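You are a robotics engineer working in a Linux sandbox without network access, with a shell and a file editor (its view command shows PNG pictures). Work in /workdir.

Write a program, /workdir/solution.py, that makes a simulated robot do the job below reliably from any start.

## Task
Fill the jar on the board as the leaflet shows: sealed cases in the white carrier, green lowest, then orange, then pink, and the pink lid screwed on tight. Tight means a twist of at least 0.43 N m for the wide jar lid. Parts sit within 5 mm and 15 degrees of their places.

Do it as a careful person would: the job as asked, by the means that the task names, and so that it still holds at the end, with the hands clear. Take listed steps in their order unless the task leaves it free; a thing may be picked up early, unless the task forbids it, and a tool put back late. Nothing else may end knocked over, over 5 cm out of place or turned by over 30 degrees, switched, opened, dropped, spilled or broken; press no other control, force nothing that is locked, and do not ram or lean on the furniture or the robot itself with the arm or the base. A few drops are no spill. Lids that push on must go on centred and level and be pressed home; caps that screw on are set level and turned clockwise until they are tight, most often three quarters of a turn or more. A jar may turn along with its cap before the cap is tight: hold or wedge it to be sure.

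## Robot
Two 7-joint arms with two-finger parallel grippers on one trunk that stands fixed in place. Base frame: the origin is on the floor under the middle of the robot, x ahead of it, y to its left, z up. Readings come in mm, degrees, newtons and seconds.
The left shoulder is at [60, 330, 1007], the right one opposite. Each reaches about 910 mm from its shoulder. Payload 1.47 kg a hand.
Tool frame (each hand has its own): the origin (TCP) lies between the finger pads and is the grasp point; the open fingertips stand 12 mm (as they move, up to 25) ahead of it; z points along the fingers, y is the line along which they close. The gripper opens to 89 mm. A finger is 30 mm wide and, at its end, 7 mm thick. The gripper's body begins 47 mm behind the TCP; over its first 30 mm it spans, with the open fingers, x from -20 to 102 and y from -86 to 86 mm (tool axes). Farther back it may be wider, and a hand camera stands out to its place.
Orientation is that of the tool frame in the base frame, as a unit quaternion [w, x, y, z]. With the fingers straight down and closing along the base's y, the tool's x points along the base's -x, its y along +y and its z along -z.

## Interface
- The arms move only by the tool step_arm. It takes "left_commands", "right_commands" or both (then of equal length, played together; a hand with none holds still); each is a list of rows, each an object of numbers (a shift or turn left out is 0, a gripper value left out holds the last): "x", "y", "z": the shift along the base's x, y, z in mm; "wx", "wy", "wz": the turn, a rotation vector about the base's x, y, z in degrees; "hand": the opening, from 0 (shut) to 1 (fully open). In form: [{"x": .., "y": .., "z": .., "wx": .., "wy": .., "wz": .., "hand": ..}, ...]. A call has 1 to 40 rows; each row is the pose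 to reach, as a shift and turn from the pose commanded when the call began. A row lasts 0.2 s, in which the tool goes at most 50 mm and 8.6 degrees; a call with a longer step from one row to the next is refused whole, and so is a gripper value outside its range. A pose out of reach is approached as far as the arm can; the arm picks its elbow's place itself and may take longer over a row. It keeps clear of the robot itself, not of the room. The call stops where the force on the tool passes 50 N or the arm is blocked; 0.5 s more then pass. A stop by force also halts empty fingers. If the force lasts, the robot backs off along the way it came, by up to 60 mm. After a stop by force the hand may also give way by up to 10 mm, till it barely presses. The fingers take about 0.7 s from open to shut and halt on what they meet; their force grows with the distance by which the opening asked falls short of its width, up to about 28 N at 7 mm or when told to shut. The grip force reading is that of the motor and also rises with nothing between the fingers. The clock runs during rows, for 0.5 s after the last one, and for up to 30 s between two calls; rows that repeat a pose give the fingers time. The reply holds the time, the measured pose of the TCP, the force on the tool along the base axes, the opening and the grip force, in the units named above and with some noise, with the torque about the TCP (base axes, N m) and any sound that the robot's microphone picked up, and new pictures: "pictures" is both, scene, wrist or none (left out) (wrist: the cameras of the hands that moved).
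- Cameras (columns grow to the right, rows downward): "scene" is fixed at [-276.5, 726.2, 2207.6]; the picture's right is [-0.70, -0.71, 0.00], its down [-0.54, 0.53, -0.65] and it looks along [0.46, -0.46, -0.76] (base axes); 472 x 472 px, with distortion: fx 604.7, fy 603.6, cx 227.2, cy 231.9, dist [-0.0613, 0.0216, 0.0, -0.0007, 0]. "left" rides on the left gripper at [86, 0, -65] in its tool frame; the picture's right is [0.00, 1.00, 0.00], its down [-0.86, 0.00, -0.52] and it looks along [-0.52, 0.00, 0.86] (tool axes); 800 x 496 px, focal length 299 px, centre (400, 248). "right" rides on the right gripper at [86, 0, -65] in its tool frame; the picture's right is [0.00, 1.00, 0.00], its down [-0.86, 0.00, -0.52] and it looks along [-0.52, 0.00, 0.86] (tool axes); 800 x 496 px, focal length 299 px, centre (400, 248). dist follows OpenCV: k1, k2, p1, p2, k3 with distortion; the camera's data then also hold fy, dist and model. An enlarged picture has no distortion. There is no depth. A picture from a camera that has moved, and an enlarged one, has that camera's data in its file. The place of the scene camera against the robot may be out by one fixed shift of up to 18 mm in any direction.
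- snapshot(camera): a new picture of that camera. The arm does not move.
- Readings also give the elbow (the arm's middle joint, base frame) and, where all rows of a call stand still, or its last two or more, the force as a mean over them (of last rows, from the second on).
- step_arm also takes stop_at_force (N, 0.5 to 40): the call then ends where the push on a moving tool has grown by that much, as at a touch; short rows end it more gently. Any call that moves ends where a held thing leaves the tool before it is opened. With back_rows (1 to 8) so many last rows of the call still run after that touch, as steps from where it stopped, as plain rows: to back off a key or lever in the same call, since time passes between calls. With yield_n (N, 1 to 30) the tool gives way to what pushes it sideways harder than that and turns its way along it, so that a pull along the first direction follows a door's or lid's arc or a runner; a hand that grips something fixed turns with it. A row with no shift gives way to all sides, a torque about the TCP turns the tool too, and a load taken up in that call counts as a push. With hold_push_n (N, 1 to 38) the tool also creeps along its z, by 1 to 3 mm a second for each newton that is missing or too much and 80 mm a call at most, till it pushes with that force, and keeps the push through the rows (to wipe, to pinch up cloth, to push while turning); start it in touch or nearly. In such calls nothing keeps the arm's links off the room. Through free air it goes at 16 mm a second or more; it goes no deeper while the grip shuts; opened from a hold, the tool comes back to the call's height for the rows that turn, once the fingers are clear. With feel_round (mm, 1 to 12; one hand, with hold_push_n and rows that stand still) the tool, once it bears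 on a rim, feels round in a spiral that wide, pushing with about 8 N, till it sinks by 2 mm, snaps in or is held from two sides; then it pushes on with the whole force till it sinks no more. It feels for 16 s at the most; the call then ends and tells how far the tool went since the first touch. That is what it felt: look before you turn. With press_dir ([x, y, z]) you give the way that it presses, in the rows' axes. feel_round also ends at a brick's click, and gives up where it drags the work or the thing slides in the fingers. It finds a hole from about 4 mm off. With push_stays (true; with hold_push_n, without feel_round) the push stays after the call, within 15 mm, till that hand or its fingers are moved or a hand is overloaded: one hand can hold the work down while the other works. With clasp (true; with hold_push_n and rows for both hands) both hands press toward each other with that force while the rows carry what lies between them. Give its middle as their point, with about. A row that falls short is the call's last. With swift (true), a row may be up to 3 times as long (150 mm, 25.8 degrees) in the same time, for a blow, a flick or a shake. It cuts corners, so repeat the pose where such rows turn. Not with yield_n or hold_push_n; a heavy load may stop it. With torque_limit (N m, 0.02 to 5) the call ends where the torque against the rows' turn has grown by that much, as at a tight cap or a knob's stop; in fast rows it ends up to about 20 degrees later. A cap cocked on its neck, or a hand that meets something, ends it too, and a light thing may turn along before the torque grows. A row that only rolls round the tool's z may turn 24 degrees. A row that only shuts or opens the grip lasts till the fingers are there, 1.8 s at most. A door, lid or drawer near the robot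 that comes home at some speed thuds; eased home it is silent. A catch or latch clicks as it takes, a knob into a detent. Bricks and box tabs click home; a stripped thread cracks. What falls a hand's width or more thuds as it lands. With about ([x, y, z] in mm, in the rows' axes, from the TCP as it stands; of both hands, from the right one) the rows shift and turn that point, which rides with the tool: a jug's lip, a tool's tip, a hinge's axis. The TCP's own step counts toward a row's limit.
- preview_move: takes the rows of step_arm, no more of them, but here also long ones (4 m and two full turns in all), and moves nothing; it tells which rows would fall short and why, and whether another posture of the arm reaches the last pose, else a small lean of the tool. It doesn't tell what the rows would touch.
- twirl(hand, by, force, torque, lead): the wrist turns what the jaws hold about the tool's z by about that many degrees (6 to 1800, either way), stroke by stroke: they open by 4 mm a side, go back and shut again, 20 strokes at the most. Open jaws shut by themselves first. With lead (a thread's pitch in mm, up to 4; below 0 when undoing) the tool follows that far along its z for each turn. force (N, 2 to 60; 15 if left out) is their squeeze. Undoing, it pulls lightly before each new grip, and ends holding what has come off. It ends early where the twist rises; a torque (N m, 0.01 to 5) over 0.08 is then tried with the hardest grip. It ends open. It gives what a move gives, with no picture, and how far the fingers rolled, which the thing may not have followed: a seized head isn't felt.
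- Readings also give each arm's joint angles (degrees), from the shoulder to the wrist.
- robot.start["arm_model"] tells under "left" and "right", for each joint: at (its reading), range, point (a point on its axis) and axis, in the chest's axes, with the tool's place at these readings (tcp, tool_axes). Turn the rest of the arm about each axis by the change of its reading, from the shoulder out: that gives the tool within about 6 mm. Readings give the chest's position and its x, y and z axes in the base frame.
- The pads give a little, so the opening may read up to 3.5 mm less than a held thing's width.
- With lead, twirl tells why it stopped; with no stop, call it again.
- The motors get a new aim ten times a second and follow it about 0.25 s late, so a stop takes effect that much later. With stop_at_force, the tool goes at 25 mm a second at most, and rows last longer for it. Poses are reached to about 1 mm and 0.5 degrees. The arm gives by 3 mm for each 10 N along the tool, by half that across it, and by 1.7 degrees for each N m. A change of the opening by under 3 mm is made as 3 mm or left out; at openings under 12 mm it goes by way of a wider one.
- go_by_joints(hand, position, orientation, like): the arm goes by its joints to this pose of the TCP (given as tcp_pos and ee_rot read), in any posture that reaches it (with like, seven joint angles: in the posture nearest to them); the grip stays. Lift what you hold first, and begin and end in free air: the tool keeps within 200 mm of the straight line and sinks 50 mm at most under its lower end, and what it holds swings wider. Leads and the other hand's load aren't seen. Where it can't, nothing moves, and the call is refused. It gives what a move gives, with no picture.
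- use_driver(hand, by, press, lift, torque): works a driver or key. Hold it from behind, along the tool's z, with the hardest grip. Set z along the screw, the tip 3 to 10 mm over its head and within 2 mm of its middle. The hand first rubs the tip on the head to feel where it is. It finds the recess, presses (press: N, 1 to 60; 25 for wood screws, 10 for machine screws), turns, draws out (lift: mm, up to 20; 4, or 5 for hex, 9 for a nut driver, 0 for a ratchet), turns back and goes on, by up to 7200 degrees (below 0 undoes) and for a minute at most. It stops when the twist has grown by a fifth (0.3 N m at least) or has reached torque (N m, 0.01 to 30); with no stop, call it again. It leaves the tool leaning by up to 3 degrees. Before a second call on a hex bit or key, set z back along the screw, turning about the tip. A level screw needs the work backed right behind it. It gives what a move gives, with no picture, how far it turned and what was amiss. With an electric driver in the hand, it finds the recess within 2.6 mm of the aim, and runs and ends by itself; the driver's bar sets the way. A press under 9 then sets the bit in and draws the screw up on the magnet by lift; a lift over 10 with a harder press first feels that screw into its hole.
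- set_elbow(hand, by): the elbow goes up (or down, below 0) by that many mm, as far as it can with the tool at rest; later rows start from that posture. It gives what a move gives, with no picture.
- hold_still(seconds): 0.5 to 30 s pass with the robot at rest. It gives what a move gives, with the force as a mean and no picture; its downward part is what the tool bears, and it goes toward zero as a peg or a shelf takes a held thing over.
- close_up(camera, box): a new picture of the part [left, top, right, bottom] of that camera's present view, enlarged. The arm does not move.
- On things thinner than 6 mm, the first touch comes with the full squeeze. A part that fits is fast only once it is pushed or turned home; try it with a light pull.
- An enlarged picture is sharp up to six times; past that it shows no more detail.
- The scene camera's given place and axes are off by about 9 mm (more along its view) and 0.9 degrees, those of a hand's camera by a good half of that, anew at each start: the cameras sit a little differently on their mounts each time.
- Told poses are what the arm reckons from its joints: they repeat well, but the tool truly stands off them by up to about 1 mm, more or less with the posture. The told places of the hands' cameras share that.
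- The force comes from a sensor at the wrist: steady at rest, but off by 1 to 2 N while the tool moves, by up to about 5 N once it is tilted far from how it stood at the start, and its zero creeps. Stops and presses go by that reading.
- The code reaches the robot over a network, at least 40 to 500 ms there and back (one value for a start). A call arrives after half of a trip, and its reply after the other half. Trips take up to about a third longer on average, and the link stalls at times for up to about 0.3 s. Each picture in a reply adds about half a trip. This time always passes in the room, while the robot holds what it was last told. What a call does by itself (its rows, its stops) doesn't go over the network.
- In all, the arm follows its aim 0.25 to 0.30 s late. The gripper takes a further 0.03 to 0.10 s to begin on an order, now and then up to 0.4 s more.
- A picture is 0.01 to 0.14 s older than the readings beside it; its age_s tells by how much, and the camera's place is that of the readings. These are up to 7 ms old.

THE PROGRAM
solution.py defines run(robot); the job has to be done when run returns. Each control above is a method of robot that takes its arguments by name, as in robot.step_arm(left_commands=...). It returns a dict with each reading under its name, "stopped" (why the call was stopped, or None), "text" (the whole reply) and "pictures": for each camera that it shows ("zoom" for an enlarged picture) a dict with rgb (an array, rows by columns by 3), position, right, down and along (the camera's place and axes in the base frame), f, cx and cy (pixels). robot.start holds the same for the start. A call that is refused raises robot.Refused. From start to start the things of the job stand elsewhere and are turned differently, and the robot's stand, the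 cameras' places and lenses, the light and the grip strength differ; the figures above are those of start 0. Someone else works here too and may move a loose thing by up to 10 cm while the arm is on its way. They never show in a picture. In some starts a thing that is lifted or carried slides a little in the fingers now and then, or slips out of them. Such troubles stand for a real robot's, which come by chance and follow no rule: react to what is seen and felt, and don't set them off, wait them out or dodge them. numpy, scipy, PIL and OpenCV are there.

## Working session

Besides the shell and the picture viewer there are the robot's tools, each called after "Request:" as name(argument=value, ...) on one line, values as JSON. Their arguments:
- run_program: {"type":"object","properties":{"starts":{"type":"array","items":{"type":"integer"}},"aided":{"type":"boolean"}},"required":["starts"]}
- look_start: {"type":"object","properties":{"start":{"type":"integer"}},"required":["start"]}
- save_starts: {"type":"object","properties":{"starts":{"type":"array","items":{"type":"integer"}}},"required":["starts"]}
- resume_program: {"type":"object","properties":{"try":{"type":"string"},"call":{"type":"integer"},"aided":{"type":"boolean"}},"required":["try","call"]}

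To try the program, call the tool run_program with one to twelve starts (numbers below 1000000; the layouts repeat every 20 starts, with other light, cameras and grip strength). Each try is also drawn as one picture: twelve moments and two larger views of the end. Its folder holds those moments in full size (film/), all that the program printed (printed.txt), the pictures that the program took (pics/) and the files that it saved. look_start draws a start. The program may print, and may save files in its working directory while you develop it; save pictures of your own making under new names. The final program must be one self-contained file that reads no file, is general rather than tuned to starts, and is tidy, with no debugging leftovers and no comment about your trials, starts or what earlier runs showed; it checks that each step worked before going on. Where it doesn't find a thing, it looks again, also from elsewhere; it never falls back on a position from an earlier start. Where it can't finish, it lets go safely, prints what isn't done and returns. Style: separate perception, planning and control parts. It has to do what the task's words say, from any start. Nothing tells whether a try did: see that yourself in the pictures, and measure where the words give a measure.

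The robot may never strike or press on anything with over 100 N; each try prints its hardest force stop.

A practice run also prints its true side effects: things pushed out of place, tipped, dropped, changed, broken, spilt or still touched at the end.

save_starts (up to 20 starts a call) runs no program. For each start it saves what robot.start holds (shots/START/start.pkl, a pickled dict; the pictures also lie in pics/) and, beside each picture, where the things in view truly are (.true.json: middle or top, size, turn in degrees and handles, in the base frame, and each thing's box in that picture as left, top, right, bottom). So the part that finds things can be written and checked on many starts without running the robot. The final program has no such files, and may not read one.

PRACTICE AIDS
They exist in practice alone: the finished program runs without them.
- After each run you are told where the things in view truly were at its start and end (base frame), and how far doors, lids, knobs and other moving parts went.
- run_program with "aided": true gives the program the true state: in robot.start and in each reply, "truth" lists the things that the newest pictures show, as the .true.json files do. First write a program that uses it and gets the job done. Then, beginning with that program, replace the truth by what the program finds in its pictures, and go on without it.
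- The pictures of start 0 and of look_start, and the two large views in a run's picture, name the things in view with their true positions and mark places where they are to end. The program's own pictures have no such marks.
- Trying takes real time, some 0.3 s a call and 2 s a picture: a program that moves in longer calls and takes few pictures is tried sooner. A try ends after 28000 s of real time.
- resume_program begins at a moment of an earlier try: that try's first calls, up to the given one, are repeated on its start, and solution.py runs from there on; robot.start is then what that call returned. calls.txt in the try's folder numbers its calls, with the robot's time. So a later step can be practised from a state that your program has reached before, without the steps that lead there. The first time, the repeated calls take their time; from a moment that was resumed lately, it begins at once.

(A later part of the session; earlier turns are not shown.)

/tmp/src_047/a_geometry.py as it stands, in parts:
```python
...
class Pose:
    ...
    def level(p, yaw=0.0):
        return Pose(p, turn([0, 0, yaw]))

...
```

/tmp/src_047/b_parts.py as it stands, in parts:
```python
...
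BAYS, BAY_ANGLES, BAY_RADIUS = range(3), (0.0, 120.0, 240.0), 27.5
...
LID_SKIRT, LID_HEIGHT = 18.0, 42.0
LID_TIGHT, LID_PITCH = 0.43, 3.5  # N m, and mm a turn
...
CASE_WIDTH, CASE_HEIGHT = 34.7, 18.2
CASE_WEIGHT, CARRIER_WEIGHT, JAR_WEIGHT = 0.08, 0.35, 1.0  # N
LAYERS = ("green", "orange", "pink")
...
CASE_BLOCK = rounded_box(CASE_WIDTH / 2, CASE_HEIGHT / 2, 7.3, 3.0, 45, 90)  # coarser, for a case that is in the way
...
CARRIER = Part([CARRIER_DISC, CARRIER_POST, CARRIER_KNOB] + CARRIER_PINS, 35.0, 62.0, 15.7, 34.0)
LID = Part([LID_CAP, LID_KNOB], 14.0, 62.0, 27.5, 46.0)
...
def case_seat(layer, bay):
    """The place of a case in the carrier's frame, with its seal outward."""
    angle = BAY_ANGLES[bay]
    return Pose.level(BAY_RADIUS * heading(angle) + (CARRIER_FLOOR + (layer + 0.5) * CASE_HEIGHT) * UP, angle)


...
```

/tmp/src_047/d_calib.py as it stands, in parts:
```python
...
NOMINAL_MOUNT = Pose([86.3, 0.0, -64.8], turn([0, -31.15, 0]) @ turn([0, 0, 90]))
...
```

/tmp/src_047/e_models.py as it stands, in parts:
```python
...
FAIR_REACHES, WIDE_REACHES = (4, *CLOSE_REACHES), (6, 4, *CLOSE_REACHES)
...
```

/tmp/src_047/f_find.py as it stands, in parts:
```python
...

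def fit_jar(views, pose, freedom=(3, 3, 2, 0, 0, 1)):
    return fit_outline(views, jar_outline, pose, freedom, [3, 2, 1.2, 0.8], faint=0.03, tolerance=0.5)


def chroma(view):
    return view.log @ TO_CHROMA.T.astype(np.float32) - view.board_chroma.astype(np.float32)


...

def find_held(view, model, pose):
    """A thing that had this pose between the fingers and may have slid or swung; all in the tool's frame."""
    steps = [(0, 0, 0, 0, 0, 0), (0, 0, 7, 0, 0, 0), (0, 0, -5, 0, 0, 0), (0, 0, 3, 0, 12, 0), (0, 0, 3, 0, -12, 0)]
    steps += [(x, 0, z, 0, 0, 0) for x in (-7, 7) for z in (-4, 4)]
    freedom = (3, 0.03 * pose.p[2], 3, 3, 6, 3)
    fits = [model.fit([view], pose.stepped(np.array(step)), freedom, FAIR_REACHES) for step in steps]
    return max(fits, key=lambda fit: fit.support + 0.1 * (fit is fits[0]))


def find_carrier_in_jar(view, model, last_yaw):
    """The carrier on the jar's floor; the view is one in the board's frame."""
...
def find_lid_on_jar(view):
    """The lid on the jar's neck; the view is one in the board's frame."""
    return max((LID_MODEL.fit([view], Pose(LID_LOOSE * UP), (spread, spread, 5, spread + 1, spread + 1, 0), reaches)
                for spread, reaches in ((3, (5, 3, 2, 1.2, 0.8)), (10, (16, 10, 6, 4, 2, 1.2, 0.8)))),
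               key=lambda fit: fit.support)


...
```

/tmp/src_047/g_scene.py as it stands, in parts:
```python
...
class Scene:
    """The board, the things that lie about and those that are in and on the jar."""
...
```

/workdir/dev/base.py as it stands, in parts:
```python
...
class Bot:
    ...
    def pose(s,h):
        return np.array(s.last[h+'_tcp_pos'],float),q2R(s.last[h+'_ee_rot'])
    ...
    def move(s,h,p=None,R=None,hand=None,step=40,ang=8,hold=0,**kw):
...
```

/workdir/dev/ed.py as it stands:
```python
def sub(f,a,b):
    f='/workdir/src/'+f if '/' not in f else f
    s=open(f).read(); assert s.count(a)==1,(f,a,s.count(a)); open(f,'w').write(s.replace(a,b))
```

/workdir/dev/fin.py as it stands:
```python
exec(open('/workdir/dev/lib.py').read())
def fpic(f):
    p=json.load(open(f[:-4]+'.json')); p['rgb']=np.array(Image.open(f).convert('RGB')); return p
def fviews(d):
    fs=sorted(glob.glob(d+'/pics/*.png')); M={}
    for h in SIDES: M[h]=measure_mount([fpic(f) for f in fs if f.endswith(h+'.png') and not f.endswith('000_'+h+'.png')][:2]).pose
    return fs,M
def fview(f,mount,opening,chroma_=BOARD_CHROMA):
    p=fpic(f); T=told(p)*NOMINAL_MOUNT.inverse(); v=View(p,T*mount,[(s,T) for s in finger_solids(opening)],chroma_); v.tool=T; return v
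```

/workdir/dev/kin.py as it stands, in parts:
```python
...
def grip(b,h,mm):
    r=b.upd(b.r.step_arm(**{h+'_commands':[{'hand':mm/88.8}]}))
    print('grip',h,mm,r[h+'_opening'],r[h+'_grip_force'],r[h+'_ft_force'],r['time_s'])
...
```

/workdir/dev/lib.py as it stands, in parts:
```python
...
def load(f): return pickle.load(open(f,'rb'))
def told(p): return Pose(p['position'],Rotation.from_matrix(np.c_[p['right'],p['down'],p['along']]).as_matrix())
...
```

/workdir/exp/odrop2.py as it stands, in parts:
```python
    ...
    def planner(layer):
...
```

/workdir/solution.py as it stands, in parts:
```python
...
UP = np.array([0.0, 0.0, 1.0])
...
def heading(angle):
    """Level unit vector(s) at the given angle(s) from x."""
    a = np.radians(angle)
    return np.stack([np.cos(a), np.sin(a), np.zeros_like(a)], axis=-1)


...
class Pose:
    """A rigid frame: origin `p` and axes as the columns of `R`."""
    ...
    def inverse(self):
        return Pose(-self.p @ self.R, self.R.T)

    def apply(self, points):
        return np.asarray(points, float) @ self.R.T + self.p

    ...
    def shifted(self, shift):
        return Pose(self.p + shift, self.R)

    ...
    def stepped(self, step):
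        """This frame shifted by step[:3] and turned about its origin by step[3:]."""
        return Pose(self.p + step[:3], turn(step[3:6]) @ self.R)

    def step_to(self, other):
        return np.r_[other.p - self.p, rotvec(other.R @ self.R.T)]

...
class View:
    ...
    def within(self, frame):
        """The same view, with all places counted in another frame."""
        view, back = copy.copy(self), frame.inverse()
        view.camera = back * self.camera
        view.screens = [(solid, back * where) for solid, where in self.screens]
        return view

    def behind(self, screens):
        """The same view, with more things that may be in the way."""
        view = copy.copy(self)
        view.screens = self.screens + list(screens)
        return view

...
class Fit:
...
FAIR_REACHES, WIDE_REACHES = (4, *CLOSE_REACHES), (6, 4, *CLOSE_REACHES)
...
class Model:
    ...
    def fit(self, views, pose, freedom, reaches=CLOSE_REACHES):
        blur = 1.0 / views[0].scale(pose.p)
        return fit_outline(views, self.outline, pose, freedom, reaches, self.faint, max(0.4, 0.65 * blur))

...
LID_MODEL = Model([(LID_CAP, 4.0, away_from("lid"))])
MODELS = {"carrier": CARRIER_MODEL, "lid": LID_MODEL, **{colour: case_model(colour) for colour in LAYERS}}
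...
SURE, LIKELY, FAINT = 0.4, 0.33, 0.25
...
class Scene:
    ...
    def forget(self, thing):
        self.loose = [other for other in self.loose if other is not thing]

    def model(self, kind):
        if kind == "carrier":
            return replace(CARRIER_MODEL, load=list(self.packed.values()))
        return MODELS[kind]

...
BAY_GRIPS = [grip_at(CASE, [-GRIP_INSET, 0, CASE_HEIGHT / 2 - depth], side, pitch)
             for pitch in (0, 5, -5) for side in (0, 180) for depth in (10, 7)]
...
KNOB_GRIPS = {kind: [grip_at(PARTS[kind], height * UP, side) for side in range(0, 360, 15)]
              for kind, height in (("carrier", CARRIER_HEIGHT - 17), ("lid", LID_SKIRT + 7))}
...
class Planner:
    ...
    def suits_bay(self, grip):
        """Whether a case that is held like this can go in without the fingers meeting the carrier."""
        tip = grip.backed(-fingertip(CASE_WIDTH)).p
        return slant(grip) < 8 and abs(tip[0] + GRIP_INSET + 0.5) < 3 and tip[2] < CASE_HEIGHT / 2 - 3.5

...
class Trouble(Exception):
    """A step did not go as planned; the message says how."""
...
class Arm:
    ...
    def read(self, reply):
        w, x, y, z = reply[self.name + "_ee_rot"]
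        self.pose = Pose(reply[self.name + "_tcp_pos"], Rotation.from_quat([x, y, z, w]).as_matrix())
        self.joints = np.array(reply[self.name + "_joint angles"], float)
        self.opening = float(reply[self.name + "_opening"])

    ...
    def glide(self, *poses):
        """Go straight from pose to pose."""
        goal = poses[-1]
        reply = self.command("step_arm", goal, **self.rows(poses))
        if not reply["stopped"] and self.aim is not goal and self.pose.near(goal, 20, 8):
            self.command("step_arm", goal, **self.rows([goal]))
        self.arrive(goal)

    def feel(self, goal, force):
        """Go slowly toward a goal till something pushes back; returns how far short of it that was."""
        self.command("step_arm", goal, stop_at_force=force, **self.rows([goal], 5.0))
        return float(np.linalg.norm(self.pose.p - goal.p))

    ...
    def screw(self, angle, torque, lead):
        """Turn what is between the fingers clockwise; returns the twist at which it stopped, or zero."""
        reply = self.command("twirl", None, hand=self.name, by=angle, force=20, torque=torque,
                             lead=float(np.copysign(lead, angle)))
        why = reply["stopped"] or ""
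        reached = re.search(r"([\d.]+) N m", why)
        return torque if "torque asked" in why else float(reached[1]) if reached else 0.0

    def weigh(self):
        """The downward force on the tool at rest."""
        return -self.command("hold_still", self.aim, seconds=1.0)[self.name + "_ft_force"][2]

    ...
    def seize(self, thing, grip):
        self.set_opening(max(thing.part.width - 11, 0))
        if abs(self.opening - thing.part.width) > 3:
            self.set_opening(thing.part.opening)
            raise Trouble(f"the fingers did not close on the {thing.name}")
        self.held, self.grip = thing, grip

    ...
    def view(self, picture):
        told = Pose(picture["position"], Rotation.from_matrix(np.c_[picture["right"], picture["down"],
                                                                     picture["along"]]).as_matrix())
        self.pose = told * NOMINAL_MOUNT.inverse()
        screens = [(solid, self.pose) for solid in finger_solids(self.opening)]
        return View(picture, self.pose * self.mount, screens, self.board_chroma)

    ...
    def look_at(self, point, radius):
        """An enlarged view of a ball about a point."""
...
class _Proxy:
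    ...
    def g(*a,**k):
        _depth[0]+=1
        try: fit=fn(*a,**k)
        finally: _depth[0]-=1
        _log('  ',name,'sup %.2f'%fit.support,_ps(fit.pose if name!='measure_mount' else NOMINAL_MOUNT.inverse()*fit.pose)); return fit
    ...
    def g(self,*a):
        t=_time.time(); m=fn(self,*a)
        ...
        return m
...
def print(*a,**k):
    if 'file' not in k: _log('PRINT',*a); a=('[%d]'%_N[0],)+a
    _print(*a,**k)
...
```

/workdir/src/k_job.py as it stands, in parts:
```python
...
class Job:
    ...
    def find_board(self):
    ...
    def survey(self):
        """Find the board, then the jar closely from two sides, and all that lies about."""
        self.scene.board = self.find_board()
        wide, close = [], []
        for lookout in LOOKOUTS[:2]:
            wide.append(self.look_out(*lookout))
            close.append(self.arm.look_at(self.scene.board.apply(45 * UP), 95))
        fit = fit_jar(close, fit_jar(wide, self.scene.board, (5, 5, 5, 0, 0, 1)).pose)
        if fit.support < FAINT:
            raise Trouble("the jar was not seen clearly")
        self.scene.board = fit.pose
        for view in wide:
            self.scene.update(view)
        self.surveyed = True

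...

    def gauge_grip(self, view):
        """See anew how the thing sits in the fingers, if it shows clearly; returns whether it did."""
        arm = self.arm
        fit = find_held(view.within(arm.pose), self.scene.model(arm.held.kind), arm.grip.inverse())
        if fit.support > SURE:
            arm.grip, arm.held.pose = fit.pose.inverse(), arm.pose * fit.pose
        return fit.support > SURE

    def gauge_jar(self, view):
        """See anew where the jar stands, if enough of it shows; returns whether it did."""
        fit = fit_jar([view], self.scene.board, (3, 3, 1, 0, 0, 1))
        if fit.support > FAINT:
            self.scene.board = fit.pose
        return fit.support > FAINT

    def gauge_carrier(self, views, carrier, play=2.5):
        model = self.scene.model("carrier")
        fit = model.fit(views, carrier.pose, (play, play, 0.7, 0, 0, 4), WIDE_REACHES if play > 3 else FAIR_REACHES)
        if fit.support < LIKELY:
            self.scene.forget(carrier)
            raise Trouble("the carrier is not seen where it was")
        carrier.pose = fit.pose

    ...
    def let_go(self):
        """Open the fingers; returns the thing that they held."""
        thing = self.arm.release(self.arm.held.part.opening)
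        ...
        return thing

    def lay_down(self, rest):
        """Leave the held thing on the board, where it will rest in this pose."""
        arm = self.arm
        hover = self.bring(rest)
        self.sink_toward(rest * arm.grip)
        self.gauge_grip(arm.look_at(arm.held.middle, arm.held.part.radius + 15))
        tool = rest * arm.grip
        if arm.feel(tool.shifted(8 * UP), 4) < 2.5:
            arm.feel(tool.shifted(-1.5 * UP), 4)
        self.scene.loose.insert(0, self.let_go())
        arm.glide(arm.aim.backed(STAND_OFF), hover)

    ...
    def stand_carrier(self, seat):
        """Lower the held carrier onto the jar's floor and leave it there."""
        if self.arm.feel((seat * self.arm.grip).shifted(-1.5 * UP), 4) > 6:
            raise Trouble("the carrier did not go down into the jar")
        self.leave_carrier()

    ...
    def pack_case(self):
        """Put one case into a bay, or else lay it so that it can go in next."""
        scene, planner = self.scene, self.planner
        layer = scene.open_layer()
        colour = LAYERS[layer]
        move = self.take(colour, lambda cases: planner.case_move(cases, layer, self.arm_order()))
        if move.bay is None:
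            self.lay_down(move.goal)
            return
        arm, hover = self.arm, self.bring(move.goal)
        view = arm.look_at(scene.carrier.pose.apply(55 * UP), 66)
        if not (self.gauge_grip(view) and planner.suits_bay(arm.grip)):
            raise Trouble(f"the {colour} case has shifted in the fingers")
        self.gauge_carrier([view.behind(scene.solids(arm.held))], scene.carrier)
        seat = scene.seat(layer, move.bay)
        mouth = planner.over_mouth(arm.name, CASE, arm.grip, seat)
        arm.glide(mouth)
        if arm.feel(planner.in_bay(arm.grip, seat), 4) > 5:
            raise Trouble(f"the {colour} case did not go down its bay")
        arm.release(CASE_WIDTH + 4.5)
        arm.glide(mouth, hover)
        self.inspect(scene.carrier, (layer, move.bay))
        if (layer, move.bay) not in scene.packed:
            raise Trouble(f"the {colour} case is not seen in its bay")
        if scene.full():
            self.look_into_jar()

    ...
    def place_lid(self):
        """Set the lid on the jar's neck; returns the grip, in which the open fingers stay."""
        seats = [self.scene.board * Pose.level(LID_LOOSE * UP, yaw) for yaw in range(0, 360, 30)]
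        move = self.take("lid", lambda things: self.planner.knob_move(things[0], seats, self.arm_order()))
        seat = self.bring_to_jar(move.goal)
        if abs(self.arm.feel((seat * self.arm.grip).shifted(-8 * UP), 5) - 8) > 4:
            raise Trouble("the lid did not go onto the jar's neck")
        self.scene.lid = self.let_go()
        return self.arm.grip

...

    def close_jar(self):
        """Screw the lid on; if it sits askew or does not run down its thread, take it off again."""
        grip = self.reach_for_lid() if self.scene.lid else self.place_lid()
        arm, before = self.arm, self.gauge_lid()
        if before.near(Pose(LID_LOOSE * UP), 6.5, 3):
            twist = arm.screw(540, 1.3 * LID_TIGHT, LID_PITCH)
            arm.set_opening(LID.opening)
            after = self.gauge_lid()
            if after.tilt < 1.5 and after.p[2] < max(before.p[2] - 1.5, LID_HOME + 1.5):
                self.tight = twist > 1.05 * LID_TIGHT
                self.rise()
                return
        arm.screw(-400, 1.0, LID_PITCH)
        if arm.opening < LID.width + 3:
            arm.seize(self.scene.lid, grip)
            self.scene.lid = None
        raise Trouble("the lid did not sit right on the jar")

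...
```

View /tmp/a.png

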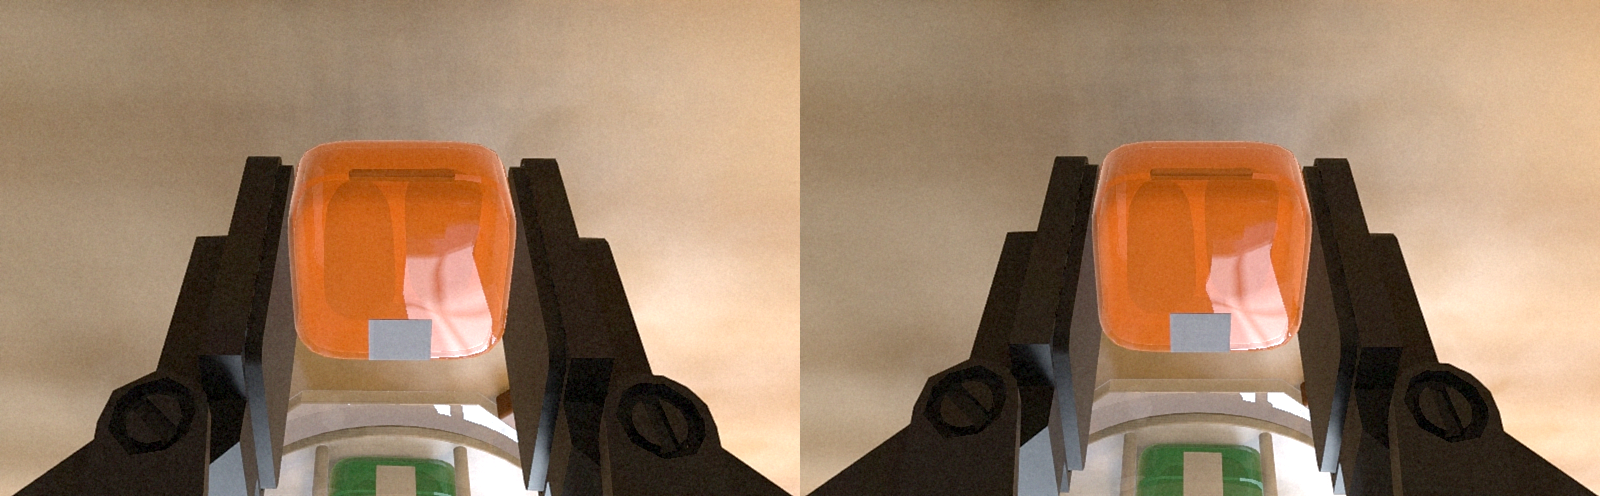

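```bash
cd /workdir && python3 - <<'E'
exec(open('/workdir/dev/ed.py').read())
sub('f_find.py','''def find_held(view, model, pose):
    """A thing that had this pose between the fingers and may have slid or swung; all in the tool's frame."""
''','''def find_held(view, model, pose, most_rise=np.inf):
    """A thing that had this pose between the fingers and may have slid or swung; all in the tool's frame.

    Where it seems to have risen in them by more than it can have, it lies farther along the line of sight.
    """
''')
sub('f_find.py','''    fits = [model.fit([view], pose.stepped(np.array(step)), freedom, FAIR_REACHES) for step in steps]
    return max(fits, key=lambda fit: fit.support + 0.1 * (fit is fits[0]))
''','''    fits = [model.fit([view], pose.stepped(np.array(step)), freedom, FAIR_REACHES) for step in steps]
    best = max(fits, key=lambda fit: fit.support + 0.1 * (fit is fits[0]))
    ray, excess = best.pose.p - view.camera.p, max(pose.p[2] - best.pose.p[2] - most_rise, 0.0)
    return Fit(best.pose.shifted(ray * excess / ray[2]), best.support)
''')
sub('f_find.py','''def chroma(view):
''','''def find_jar_again(view, board):
    """The jar, which was believed to stand within a few millimetres of this pose."""
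    starts = [board] + [board.shifted(3.5 * heading(side)) for side in range(0, 360, 60)]
    fits = [fit_jar([view], start, (3, 3, 1, 0, 0, 1)) for start in starts]
    return max(fits, key=lambda fit: fit.support + 0.03 * (fit is fits[0]))


def chroma(view):
''')
sub('k_job.py','fit = fit_jar([view], self.scene.board, (3, 3, 1, 0, 0, 1))','fit = find_jar_again(view, self.scene.board)')
sub('k_job.py','def gauge_grip(self, view):','def gauge_grip(self, view, most_rise=np.inf):')
sub('k_job.py','self.scene.model(arm.held.kind), arm.grip.inverse())','self.scene.model(arm.held.kind), arm.grip.inverse(), most_rise)')
sub('k_job.py','''    def gauge_jar(self, view):
''','''    def look_at_held(self):
        return self.arm.look_at(self.arm.held.middle, self.arm.held.part.radius + 15)

    def ready_for_bay(self, view, grip):
        """See anew how a case that was taken with this grip sits; returns whether it can go into a bay so."""
        self.arm.grip = grip
        return self.gauge_grip(view, 2.0) and self.planner.suits_bay(self.arm.grip)

    def gauge_jar(self, view):
''')
sub('k_job.py','self.gauge_grip(arm.look_at(arm.held.middle, arm.held.part.radius + 15))','self.gauge_grip(self.look_at_held())')
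sub('k_job.py','if not (self.gauge_grip(view) and planner.suits_bay(arm.grip)):','if not (self.ready_for_bay(view, move.grip) or self.ready_for_bay(self.look_at_held(), move.grip)):')
sub('k_job.py','''        if fit.support < LIKELY:
            self.scene.forget(carrier)''','''        if fit.support < (FAINT if carrier is self.scene.carrier else LIKELY):
            self.scene.forget(carrier)''')
sub('k_job.py','''        if abs(self.arm.feel((seat * self.arm.grip).shifted(-8 * UP), 5) - 8) > 4:
            raise Trouble("the lid did not go onto the jar's neck")
''','''        self.arm.feel((seat * self.arm.grip).shifted(-8 * UP), 5)
''')
sub('k_job.py','''"""Set the lid on the jar's neck; returns the grip, in which the open fingers stay."""''','''"""Lower the lid till the jar's neck bears it; returns the grip, in which the open fingers stay."""''')
sub('k_job.py','''    def close_jar(self):
''','''    def take_off_lid(self, grip):
        """Undo the lid and keep hold of it, unless the jar would come along."""
        arm = self.arm
        heaviest = arm.weigh() + LID_WEIGHT + JAR_WEIGHT
        arm.screw(-400, 1.0, LID_PITCH)
        if arm.opening < LID.width + 3:
            arm.seize(self.scene.lid, grip)
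            arm.glide(arm.aim.shifted(3 * UP))
            if arm.weigh() > heaviest:
                arm.feel(arm.aim.shifted(-15 * UP), 5)
                self.let_go()
            else:
                self.scene.lid = None

    def close_jar(self):
''')
sub('k_job.py','''6.5, 3):
            twist''','''6.5, 3):
            to_knob = (self.scene.lid.pose.apply(LID_HEIGHT * UP) - arm.pose.p) * [1, 1, 0]
            if np.linalg.norm(to_knob) > 3:
                arm.glide(arm.aim.shifted(to_knob))
            twist''')
sub('k_job.py','''        arm.screw(-400, 1.0, LID_PITCH)
        if arm.opening < LID.width + 3:
            arm.seize(self.scene.lid, grip)
            self.scene.lid = None
        raise''','''        self.take_off_lid(grip)
        raise''')
sub('b_parts.py','CASE_WEIGHT, CARRIER_WEIGHT, JAR_WEIGHT = 0.08, 0.35, 1.0','CASE_WEIGHT, CARRIER_WEIGHT, LID_WEIGHT, JAR_WEIGHT = 0.08, 0.35, 0.5, 1.0')
E
cat > /tmp/t4.py <<'E'
exec(open('/workdir/dev/fin.py').read())
part=int(sys.argv[1])
J={729:(437,-40),730:(487,10),731:(687,-40),732:(487,10),733:(537,-40),735:(637,10),736:(437,-40),738:(487,60),739:(437,-90),740:(637,10)}
for s in list(J)[part::2]:
    d='runs/047_start%d'%s; fs,M=fviews(d)
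    z=[f for f in fs if f.endswith('zoom.png')]; f0=z[-1] if s==738 else z[-3]
    h=[f for f in fs if not f.endswith('zoom.png') and f<f0][-1].split('_')[-1][:-4]
    v=fview(f0,M[h],27); g=KNOB_GRIPS['lid'][0]
    f=find_held(v.within(v.tool),LID_MODEL,g.inverse()); vv=v.behind([(x,v.tool*f.pose) for x in LID.solids])
    st=Pose([*v.tool.p[:2],761]); T=np.array([*J[s],761])
    a=fit_jar([vv],st,(3,3,1,0,0,1)); b=find_jar_again(vv,st); o=''
    if s!=738:
        w=fview(z[-2],M[h],46); l=find_lid_on_jar(w.within(a.pose if a.support>FAINT else st)); lp=(a.pose if a.support>FAINT else st)*l.pose
        o='knob %s'%((lp.apply(LID_HEIGHT*UP)-w.tool.p)[:2])
    print(s,'prior',(st.p-T)[:2],'one %.2f'%a.support,a.pose.p-T,'multi %.2f'%b.support,b.pose.p-T,o)
if part:
  d='runs/047_start737'; fs,M=fviews(d)
  for n in (214,240,265,291,316,341,367,218,270):
    v=fview(d+'/pics/%d_zoom.png'%n,M['left'],35); g=BAY_GRIPS[2]
    f=find_held(v.within(v.tool),MODELS['orange'],g.inverse(),2.0); print(n,'%.2f'%f.support,g.inverse().step_to(f.pose),Planner.suits_bay(None,f.pose.inverse()))
E
(python3 /tmp/t4.py 0 & python3 /tmp/t4.py 1; wait)
cat runs/03[56]_start*/log.txt runs/040_start*/log.txt | grep find_held | tr -d '[]' | awk '{for(i=1;i<=NF;i++) if($i=="sup"){x=$(i+2);z=$(i+4);t=$NF; if(t>175&&z<32&&(x>1.5||x<-1.5)) h[int(z)]++}} END{for(k=15;k<32;k++) printf "%d:%d ",k,h[k]}'; echo; grep -h -i "r hold\|l hold" runs/045*/log.txt | head -5 | cut -c1-160; ./build.sh final; awk 'length>120' solution.py
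```

```text
729 prior [ 1.8  -1.82] one 0.37 [ 1.09 -1.84 -0.03] multi 0.37 [ 1.09 -1.84 -0.03] knob [-0.18  1.8 ]
731 prior [-1.57  0.31] one 0.45 [-0.88 -0.1   0.22] multi 0.45 [-0.88 -0.1   0.22] knob [0.5  0.76]
733 prior [-1.46  0.4 ] one 0.40 [-1.15  0.41  0.  ] multi 0.40 [-1.15  0.41  0.  ] knob [ 0.36 -1.33]
736 prior [-0.47 -2.17] one 0.42 [-0.3  -0.77  0.05] multi 0.42 [-0.3  -0.77  0.05] knob [0.42 0.53]
739 prior [-0.75  1.96] one 0.34 [-0.91  0.85  0.13] multi 0.34 [-0.91  0.85  0.13] knob [-0.52 -0.67]
730 prior [-2.15  0.22] one 0.43 [-1.56  0.93  0.14] multi 0.50 [-0.44 -0.38  0.05] knob [ 0.63 -0.63]
732 prior [ 1.62 -0.59] one 0.48 [ 0.56 -0.95 -0.32] multi 0.48 [ 0.56 -0.95 -0.32] knob [-0.88  1.17]
735 prior [0.16 2.21] one 0.29 [-1.14  2.6  -0.08] multi 0.36 [-1.55  4.08  0.06] knob [ 0.02 -0.04]
738 prior [-4.19 -1.95] one 0.33 [-3.89 -1.23  0.04] multi 0.33 [-3.89 -1.23  0.04] 
740 prior [-1.66  0.93] one 0.40 [-1.41  0.14 -0.1 ] multi 0.40 [-1.41  0.14 -0.1 ] knob [0.35 0.34]
214 0.77 [-0.25  0.03 -0.51 -0.05  0.62  0.07] True
240 0.88 [ 0.52  0.07 -2.    0.01  0.97 -0.08] True
265 0.86 [-0.06  0.03 -2.    0.02  1.28 -0.18] True
291 0.88 [ 0.35  0.04 -2.   -0.14  0.84  0.1 ] True
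316 0.88 [ 0.45  0.05 -2.   -0.02  0.91 -0.05] True
341 0.87 [-0.23  0.05 -2.   -0.09  1.14 -0.01] True
367 0.86 [ 0.45  0.04 -2.   -0.02  0.83 -0.03] True
218 0.65 [ 0.36  0.11 -2.   -1.03 -1.59 -0.73] True
270 0.68 [-0.12  0.21 -2.   -0.63  1.1  -0.53] True
15:0 16:0 17:0 18:0 19:0 20:0 21:0 22:8 23:104 24:43 25:9 26:15 27:9 28:1 29:1 30:0 31:0 
2380 lines
grep: runs/045*/log.txt: No such file or directory
```

```bash
cd /workdir && cat > /tmp/t5.py <<'E'
exec(open('/workdir/dev/fin.py').read())
part=int(sys.argv[1])
ds=sorted(glob.glob('runs/047_start*'))+sorted(glob.glob('runs/043_start*'))
for d in ds[part::2]:
    s=int(d[-3:]); 
    tf=glob.glob('shots/%d/pics/*.true.json'%(s%20))+glob.glob('shots/%d/*.true.json'%(s%20)); T=None
    for f in tf:
        j=json.load(open(f)); j=j['things'] if isinstance(j,dict) else j
        for t in j:
            if t['name']=='wide jar': T=np.array([*(t.get('centre') or t.get('middle'))[:2],761])
    fs,M=fviews(d); z=[f for f in fs if f.endswith('zoom.png')]
    tool=lambda f:told(json.load(open(f[:-4]+'.json')))*NOMINAL_MOUNT.inverse()
    c=[f for f in z if 960<tool(f).p[2]<980 and np.linalg.norm((tool(f).p-T)[:2])<8]
    if s in (722,734,737): continue
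    for f0 in c[-1:]:
        h=[f for f in fs if not f.endswith('zoom.png') and f<f0][-1].split('_')[-1][:-4]
        v=fview(f0,M[h],38); sc=Scene(); sc.board=Pose([*v.tool.p[:2],761])
        ca=max((MODELS['carrier'].fit([v],Pose.level(T+4*UP,y),(4,4,.7,0,0,5),WIDE_REACHES) for y in (-60,)),key=lambda f:f.support)
        sol=[(x,ca.pose) for x in CARRIER.solids]+[(CASE_BLOCK,ca.pose*case_seat(l,b)) for l in range(3) for b in BAYS]
        vv=v.behind(sol); st=sc.board
        a=fit_jar([vv],st,(3,3,1,0,0,1)); b=find_jar_again(vv,st)
        print(s,h[0],'prior',(st.p-T)[:2],'one %.2f'%a.support,a.pose.p-T,'multi %.2f'%b.support,b.pose.p-T,flush=True)
E
(timeout 100 python3 /tmp/t5.py 0 & timeout 100 python3 /tmp/t5.py 1; wait)
```

```text
730 r prior [-1.29 -0.02] one 0.59 [-1.45 -0.77 -0.53] multi 0.59 [-1.45 -0.77 -0.53]
729 l prior [-0.15 -2.16] one 0.47 [ 1.24 -1.42  0.15] multi 0.47 [ 1.24 -1.42  0.15]
732 l prior [ 0.8  -1.35] one 0.50 [ 0.96 -0.5   0.29] multi 0.50 [ 0.96 -0.5   0.29]
731 r prior [-6.3  -3.71] one 0.33 [-5.18 -4.23  0.87] multi 0.46 [-1.75 -1.55  0.36]
733 l prior [-2.17  0.8 ] one 0.63 [-1.24  1.08 -1.09] multi 0.63 [-1.24  1.08 -1.09]
736 r prior [-1.07 -0.21] one 0.59 [-0.89 -0.67 -0.85] multi 0.59 [-0.89 -0.67 -0.85]
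738 l prior [-4.16 -2.29] one 0.32 [-3.58 -0.81  0.13] multi 0.51 [ 0.12 -1.04  0.06]
740 l prior [-2.   -0.11] one 0.45 [-1.39 -0.01 -0.04] multi 0.45 [-1.39 -0.01 -0.04]
718 l prior [-1.23 -2.35] one 0.59 [-0.83 -1.49  0.07] multi 0.59 [-0.83 -1.49  0.07]
720 l prior [-0.97  1.84] one 0.55 [-0.81  1.65 -0.12] multi 0.55 [-0.81  1.65 -0.12]
724 l prior [ 2.62 -1.62] one 0.51 [ 1.8  -1.23  0.2 ] multi 0.51 [ 1.8  -1.23  0.2 ]
726 l prior [-0.92  1.68] one 0.45 [-0.32  1.35 -0.41] multi 0.45 [-0.32  1.35 -0.41]
728 r prior [-0.76 -1.42] one 0.58 [-1.23 -1.41 -0.69] multi 0.58 [-1.23 -1.41 -0.69]
Traceback (most recent call last):
  File "/tmp/t5.py", line 13, in <module>
    c=[f for f in z if 960<tool(f).p[2]<980 and np.linalg.norm((tool(f).p-T)[:2])<8]
                                                                ~~~~~~~~~^~
TypeError: unsupported operand type(s) for -: 'float' and 'NoneType'
```

```bash
cd /workdir && python3 - <<'E'
exec(open('/workdir/dev/ed.py').read())
sub('f_find.py','''def fit_jar(views, pose, freedom=(3, 3, 2, 0, 0, 1)):''','''def fit_jar(views, pose, freedom=(3, 3, 1, 0, 0, 1)):''')
sub('f_find.py','''def find_jar_again(view, board):
    """The jar, which was believed to stand within a few millimetres of this pose."""
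    starts = [board] + [board.shifted(3.5 * heading(side)) for side in range(0, 360, 60)]
    fits = [fit_jar([view], start, (3, 3, 1, 0, 0, 1)) for start in starts]
''','''def find_jar(views, board, freedom=(3, 3, 1, 0, 0, 1)):
    """The jar in plain view, where it is believed to stand within a few millimetres of a pose."""
    starts = [board] + [board.shifted(3.5 * heading(side)) for side in range(0, 360, 60)]
    fits = [fit_jar(views, start, freedom) for start in starts]
''')
sub('k_job.py','fit = fit_jar(close, fit_jar(wide, self.scene.board, (5, 5, 5, 0, 0, 1)).pose)','fit = find_jar(close, fit_jar(wide, self.scene.board, (5, 5, 5, 0, 0, 1)).pose, (3, 3, 2, 0, 0, 1))')
sub('k_job.py','fit = find_jar_again(view, self.scene.board)','fit = (fit_jar if self.arm.held else find_jar)([view], self.scene.board)')
E
cat > /tmp/t6.py <<'E'
exec(open('/workdir/dev/fin.py').read())
part=int(sys.argv[1])
J={729:(437,-40),730:(487,10),731:(687,-40),732:(487,10),733:(537,-40),734:(437,60),735:(637,10),736:(437,-40),737:(487,60),738:(487,60),739:(437,-90),740:(637,10)}
for s in list(J)[part::2]:
    d='runs/047_start%d'%s; fs,M=fviews(d); T=np.array([*J[s],761])
    z=[f for f in fs if f.endswith('zoom.png')][:2]; w=[[f for f in fs if not f.endswith('zoom.png') and f<f0][-1] for f0 in z]
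    hs=[f.split('_')[-1][:-4] for f in w]
    first=[f for f in fs if not f.endswith('zoom.png') and '000_' not in f][:2]
    b0=find_board([fview(f,M[f.split('_')[-1][:-4]],88.8) for f in first]).pose
    wide=[fview(f,M[h],88.8) for f,h in zip(w,hs)]; close=[fview(f,M[h],88.8) for f,h in zip(z,hs)]
    st=fit_jar(wide,b0,(5,5,5,0,0,1)).pose
    a=fit_jar(close,st,(3,3,2,0,0,1)); b=find_jar(close,st,(3,3,2,0,0,1))
    print(s,'prior',st.p-T,'one %.2f'%a.support,a.pose.p-T,'multi %.2f'%b.support,b.pose.p-T,flush=True)
E
(timeout 80 python3 /tmp/t6.py 0 & timeout 80 python3 /tmp/t6.py 1; wait); grep -n "fit_jar\|find_jar" src/*.py; ./build.sh final; awk 'length>120' solution.py; python3 -m pyflakes solution.py 2>&1 | head
```

```text
730 prior [-1.09 -0.34 -1.32] one 0.57 [-0.77 -0.26 -1.26] multi 0.57 [-0.77 -0.26 -1.26]
729 prior [-1.36 -1.25 -0.07] one 0.43 [-1.07 -0.6  -1.1 ] multi 0.47 [-1.04 -0.22 -1.81]
731 prior [-1.72 -0.5  -1.12] one 0.51 [-1.08 -0.89 -0.9 ] multi 0.51 [-1.08 -0.89 -0.9 ]
732 prior [ 0.1  -0.75 -1.71] one 0.57 [ 0.29 -0.36 -1.84] multi 0.57 [ 0.29 -0.36 -1.84]
733 prior [-2.45  0.64  0.23] one 0.42 [-2.3   0.43 -0.6 ] multi 0.42 [-2.3   0.43 -0.6 ]
734 prior [ 0.36 -0.63 -1.83] one 0.46 [ 0.46 -0.83 -1.9 ] multi 0.46 [ 0.46 -0.83 -1.9 ]
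735 prior [-1.14  1.42 -3.  ] one 0.56 [-0.38  0.86 -1.61] multi 0.56 [-0.38  0.86 -1.61]
736 prior [-1.71 -0.65  0.91] one 0.39 [-1.57 -0.51  0.13] multi 0.45 [ 0.3  -1.46 -1.17]
737 prior [ 0.7   0.71 -5.27] one 0.45 [ 0.82  0.81 -4.97] multi 0.45 [ 0.82  0.81 -4.97]
738 prior [-2.68  0.2  -4.62] one 0.41 [-2.55 -0.01 -4.03] multi 0.41 [-2.55 -0.01 -4.03]
740 prior [-1.59  0.11 -1.91] one 0.54 [-1.28  0.25 -1.41] multi 0.54 [-1.28  0.25 -1.41]
739 prior [-0.95  0.67  0.07] one 0.46 [-0.66  0.63 -0.13] multi 0.46 [-0.66  0.63 -0.13]
src/f_find.py:62:def fit_jar(views, pose, freedom=(3, 3, 1, 0, 0, 1)):
src/f_find.py:66:def find_jar(views, board, freedom=(3, 3, 1, 0, 0, 1)):
src/f_find.py:69:    fits = [fit_jar(views, start, freedom) for start in starts]
src/k_job.py:133:        fit = find_jar(close, fit_jar(wide, self.scene.board, (5, 5, 5, 0, 0, 1)).pose, (3, 3, 2, 0, 0, 1))
src/k_job.py:176:        fit = (fit_jar if self.arm.held else find_jar)([view], self.scene.board)
2380 lines
python3.13: No module named pyflakes
```

```bash
cd /workdir && cat > /tmp/t7.py <<'E'
exec(open('/workdir/dev/fin.py').read())
part=int(sys.argv[1])
J={737:(487,60),738:(487,60),729:(437,-40),735:(637,10),733:(537,-40),734:(437,60),732:(487,10),736:(437,-40)}
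for s in list(J)[part::2]:
    d='runs/047_start%d'%s; fs,M=fviews(d); T=np.array([*J[s],761])
    z=[f for f in fs if f.endswith('zoom.png')][:2]; w=[[f for f in fs if not f.endswith('zoom.png') and f<f0][-1] for f0 in z]
    hs=[f.split('_')[-1][:-4] for f in w]
    close=[fview(f,M[h],88.8) for f,h in zip(z,hs)]; wide=[fview(f,M[h],88.8) for f,h in zip(w,hs)]
    for dz in (-6,-3,0,3):
        b=find_jar(close,Pose(T+dz*UP),(3,3,2,0,0,1)); a=fit_jar(wide,Pose(T+dz*UP),(5,5,5,0,0,1))
        print(s,dz,'close %.2f'%b.support,b.pose.p-T,'wide %.2f'%a.support,a.pose.p-T,flush=True)
E
(timeout 80 python3 /tmp/t7.py 0 >/tmp/o0 & timeout 80 python3 /tmp/t7.py 1 >/tmp/o1; wait); cat /tmp/o0 /tmp/o1; sed -n 40,62p src/f_find.py; sed -n 86,100p src/e_models.py
```

```text
737 -6 close 0.45 [ 0.81  0.64 -5.14] wide 0.39 [ 0.7   0.7  -5.31]
737 -3 close 0.45 [ 0.79  1.15 -4.38] wide 0.40 [ 0.67  0.72 -5.22]
737 0 close 0.45 [ 0.63  1.29 -4.17] wide 0.40 [ 0.62  0.73 -5.11]
737 3 close 0.35 [ 0.07 -0.45 -0.55] wide 0.40 [ 0.55  0.77 -4.89]
729 -6 close 0.46 [-1.02 -0.08 -2.2 ] wide 0.33 [-1.29 -0.64 -1.37]
729 -3 close 0.47 [-1.01 -0.22 -1.89] wide 0.36 [-1.36 -1.24 -0.11]
729 0 close 0.47 [-1.02 -0.25 -1.76] wide 0.36 [-1.33 -1.24 -0.07]
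729 3 close 0.40 [-1.26 -0.9  -0.64] wide 0.29 [-0.39 -0.44  1.37]
733 -6 close 0.37 [ 0.69  0.9  -4.27] wide 0.29 [-0.34  0.89 -2.97]
733 -3 close 0.39 [ 0.05 -0.35 -1.84] wide 0.31 [-1.69  0.47  0.17]
733 0 close 0.39 [-0.1  -0.61 -1.39] wide 0.31 [-1.74  0.49  0.22]
733 3 close 0.39 [-0.38 -0.97 -0.81] wide 0.31 [-0.86 -0.2   0.02]
732 -6 close 0.53 [ 0.49 -0.4  -2.3 ] wide 0.41 [ 0.12 -0.77 -1.8 ]
732 -3 close 0.57 [ 0.33 -0.35 -1.93] wide 0.41 [ 0.09 -0.74 -1.69]
732 0 close 0.57 [ 0.25 -0.36 -1.75] wide 0.41 [ 0.06 -0.71 -1.59]
732 3 close 0.57 [ 0.21 -0.39 -1.63] wide 0.41 [ 0.06 -0.67 -1.47]
738 -6 close 0.39 [-2.45 -0.12 -4.11] wide 0.30 [-2.69  0.19 -4.61]
738 -3 close 0.41 [-2.46  0.1  -3.42] wide 0.26 [-1.83  0.28 -2.7 ]
738 0 close 0.38 [-0.79 -0.94  0.68] wide 0.32 [-0.89 -0.25  1.59]
738 3 close 0.38 [-0.99 -0.55  1.25] wide 0.32 [-0.85 -0.22  1.65]
735 -6 close 0.55 [-0.27  0.94 -1.84] wide 0.37 [-1.13  1.4  -3.12]
735 -3 close 0.56 [-0.36  0.87 -1.62] wide 0.37 [-0.93  1.29 -2.98]
735 0 close 0.56 [-0.49  0.81 -1.43] wide 0.36 [-0.7   1.18 -2.96]
735 3 close 0.56 [-0.55  0.8  -1.35] wide 0.34 [-0.45  0.73 -2.33]
734 -6 close 0.39 [ 0.52  0.23 -5.15] wide 0.39 [ 0.34 -0.68 -1.93]
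734 -3 close 0.46 [ 0.35 -0.96 -2.1 ] wide 0.39 [ 0.37 -0.63 -1.82]
734 0 close 0.45 [ 0.6  -0.59 -1.59] wide 0.39 [ 0.37 -0.6  -1.78]
734 3 close 0.45 [ 0.45 -0.26 -0.83] wide 0.39 [ 0.41 -0.53 -1.67]
736 -6 close 0.44 [ 0.49 -1.7  -1.72] wide 0.34 [-1.76 -0.23 -0.46]
736 -3 close 0.44 [-1.54  0.34 -1.31] wide 0.37 [-1.72 -0.64  0.87]
736 0 close 0.44 [ 0.23 -1.33 -0.92] wide 0.37 [-1.51 -0.64  0.91]
736 3 close 0.42 [-0.05 -0.97 -0.27] wide 0.37 [-1.38 -0.69  0.94]
            direction = np.outer(normal, contrast).ravel().astype(np.float32)
            score += np.tanh(slopes[i:i + len(xs), j:j + len(ys)] @ direction / 0.025)
    return score / (len(cells) * len(views))


def peaks(score, xs, ys, count, apart):
    size = int(apart / (xs[1] - xs[0]))
    spots = np.argwhere(score == ndimage.maximum_filter(score, size))
    spots = sorted(spots, key=lambda ij: -score[tuple(ij)])[:count]
    return [(score[i, j], xs[i], ys[j]) for i, j in spots]


def find_board(views, heights=np.arange(737.0, 790.0, 8.0)):
    """The board's frame, from its edges, the chocks and the jar's foot."""
    chocks = joined(polygon(chock.corners[[1, 3, 7, 5]], 3, BRIGHTER) for chock in CHOCKS)
    pattern = BOARD_EDGES + chocks + polygon(JAR_FOOT.corners[8:], 3, away_from("white"))
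    xs, ys = np.arange(300.0, 850.0, 4.0), np.arange(-300.0, 300.0, 4.0)
    _, x, y, z = max(peaks(sweep(views, pattern, z, xs, ys), xs, ys, 1, 40)[0] + (z,) for z in heights)
    return fit_outline(views, lambda view, pose: BOARD_EDGES + JAR_MODEL.outline(view, pose),
                       Pose([x, y, z]), [10, 10, 10, 0, 0, 3], [8, 6, 4, 3, 2], tolerance=1.2)


def fit_jar(views, pose, freedom=(3, 3, 1, 0, 0, 1)):
JAR_MODEL = Model([(JAR_FOOT, 5.0, away_from("white"))] + [(chock, 3.0, BRIGHTER) for chock in CHOCKS])


def jar_outline(view, pose):
    """Foot, chocks and those stretches of the rim that the thread does not cross."""
    eye = unit(pose.local(view.camera.p)[:2])
    outer = circle(JAR_MOUTH + 2, JAR_HEIGHT, 90, away_from("white"))
    inner = circle(JAR_MOUTH, JAR_HEIGHT, 90, -away_from("white"))
    rim = outer[outer.outward[:, :2] @ eye < -0.1] + inner[inner.outward[:, :2] @ eye > 0.7]
    return Model(JAR_MODEL.bodies, [(rim, UP)]).outline(view, pose)
```

```bash
cd /workdir && python3 - <<'E'
exec(open('/workdir/dev/ed.py').read())
sub('k_job.py','''        if self.arm.feel((seat * self.arm.grip).shifted(-1.5 * UP), 4) > 6:
            raise Trouble("the carrier did not go down into the jar")
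''','''        short = self.arm.feel((seat * self.arm.grip).shifted(-1.5 * UP), 4)
        if short > 10:
            raise Trouble("the carrier did not go down into the jar")
        if short > 4.5:  # the touch tells that the jar stands higher than it seemed
            self.scene.board = self.scene.board.shifted((short - 2.5) * UP)
''')
E
./build.sh final; awk 'length>120' solution.py; diff -r /tmp/src_047 src; rm -rf /tmp/src_048; cp -r src /tmp/src_048; cp solution.py /tmp/solution_048.py
```

```text
2383 lines
diff -r /tmp/src_047/b_parts.py src/b_parts.py
38c38
< CASE_WEIGHT, CARRIER_WEIGHT, JAR_WEIGHT = 0.08, 0.35, 1.0  # N
---
> CASE_WEIGHT, CARRIER_WEIGHT, LID_WEIGHT, JAR_WEIGHT = 0.08, 0.35, 0.5, 1.0  # N
diff -r /tmp/src_047/f_find.py src/f_find.py
62c62
< def fit_jar(views, pose, freedom=(3, 3, 2, 0, 0, 1)):
---
> def fit_jar(views, pose, freedom=(3, 3, 1, 0, 0, 1)):
65a66,72
> def find_jar(views, board, freedom=(3, 3, 1, 0, 0, 1)):
>     """The jar in plain view, where it is believed to stand within a few millimetres of a pose."""
>     starts = [board] + [board.shifted(3.5 * heading(side)) for side in range(0, 360, 60)]
>     fits = [fit_jar(views, start, freedom) for start in starts]
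>     return max(fits, key=lambda fit: fit.support + 0.03 * (fit is fits[0]))
> 
> 
232,233c239,243
< def find_held(view, model, pose):
<     """A thing that had this pose between the fingers and may have slid or swung; all in the tool's frame."""
---
> def find_held(view, model, pose, most_rise=np.inf):
>     """A thing that had this pose between the fingers and may have slid or swung; all in the tool's frame.
> 
>     Where it seems to have risen in them by more than it can have, it lies farther along the line of sight.
>     """
238c248,250
<     return max(fits, key=lambda fit: fit.support + 0.1 * (fit is fits[0]))
---
>     best = max(fits, key=lambda fit: fit.support + 0.1 * (fit is fits[0]))
>     ray, excess = best.pose.p - view.camera.p, max(pose.p[2] - best.pose.p[2] - most_rise, 0.0)
>     return Fit(best.pose.shifted(ray * excess / ray[2]), best.support)
diff -r /tmp/src_047/k_job.py src/k_job.py
133c133
<         fit = fit_jar(close, fit_jar(wide, self.scene.board, (5, 5, 5, 0, 0, 1)).pose)
---
>         fit = find_jar(close, fit_jar(wide, self.scene.board, (5, 5, 5, 0, 0, 1)).pose, (3, 3, 2, 0, 0, 1))
158c158
<     def gauge_grip(self, view):
---
>     def gauge_grip(self, view, most_rise=np.inf):
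161c161
<         fit = find_held(view.within(arm.pose), self.scene.model(arm.held.kind), arm.grip.inverse())
---
>         fit = find_held(view.within(arm.pose), self.scene.model(arm.held.kind), arm.grip.inverse(), most_rise)
165a166,173
>     def look_at_held(self):
>         return self.arm.look_at(self.arm.held.middle, self.arm.held.part.radius + 15)
> 
>     def ready_for_bay(self, view, grip):
>         """See anew how a case that was taken with this grip sits; returns whether it can go into a bay so."""
>         self.arm.grip = grip
>         return self.gauge_grip(view, 2.0) and self.planner.suits_bay(self.arm.grip)
> 
168c176
<         fit = fit_jar([view], self.scene.board, (3, 3, 1, 0, 0, 1))
---
>         fit = (fit_jar if self.arm.held else find_jar)([view], self.scene.board)
176c184
<         if fit.support < LIKELY:
---
>         if fit.support < (FAINT if carrier is self.scene.carrier else LIKELY):
310c318
<         self.gauge_grip(arm.look_at(arm.held.middle, arm.held.part.radius + 15))
---
>         self.gauge_grip(self.look_at_held())
336c344,345
<         if self.arm.feel((seat * self.arm.grip).shifted(-1.5 * UP), 4) > 6:
---
>         short = self.arm.feel((seat * self.arm.grip).shifted(-1.5 * UP), 4)
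>         if short > 10:
337a347,348
>         if short > 4.5:  # the touch tells that the jar stands higher than it seemed
>             self.scene.board = self.scene.board.shifted((short - 2.5) * UP)
399c410
<         if not (self.gauge_grip(view) and planner.suits_bay(arm.grip)):
---
>         if not (self.ready_for_bay(view, move.grip) or self.ready_for_bay(self.look_at_held(), move.grip)):
495c506
<         """Set the lid on the jar's neck; returns the grip, in which the open fingers stay."""
---
>         """Lower the lid till the jar's neck bears it; returns the grip, in which the open fingers stay."""
499,500c510
<         if abs(self.arm.feel((seat * self.arm.grip).shifted(-8 * UP), 5) - 8) > 4:
<             raise Trouble("the lid did not go onto the jar's neck")
---
>         self.arm.feel((seat * self.arm.grip).shifted(-8 * UP), 5)
511a522,535
>     def take_off_lid(self, grip):
>         """Undo the lid and keep hold of it, unless the jar would come along."""
>         arm = self.arm
>         heaviest = arm.weigh() + LID_WEIGHT + JAR_WEIGHT
>         arm.screw(-400, 1.0, LID_PITCH)
>         if arm.opening < LID.width + 3:
>             arm.seize(self.scene.lid, grip)
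>             arm.glide(arm.aim.shifted(3 * UP))
>             if arm.weigh() > heaviest:
>                 arm.feel(arm.aim.shifted(-15 * UP), 5)
>                 self.let_go()
>             else:
>                 self.scene.lid = None
> 
516a541,543
>             to_knob = (self.scene.lid.pose.apply(LID_HEIGHT * UP) - arm.pose.p) * [1, 1, 0]
>             if np.linalg.norm(to_knob) > 3:
>                 arm.glide(arm.aim.shifted(to_knob))
524,527c551
<         arm.screw(-400, 1.0, LID_PITCH)
<         if arm.opening < LID.width + 3:
<             arm.seize(self.scene.lid, grip)
<             self.scene.lid = None
---
>         self.take_off_lid(grip)
```

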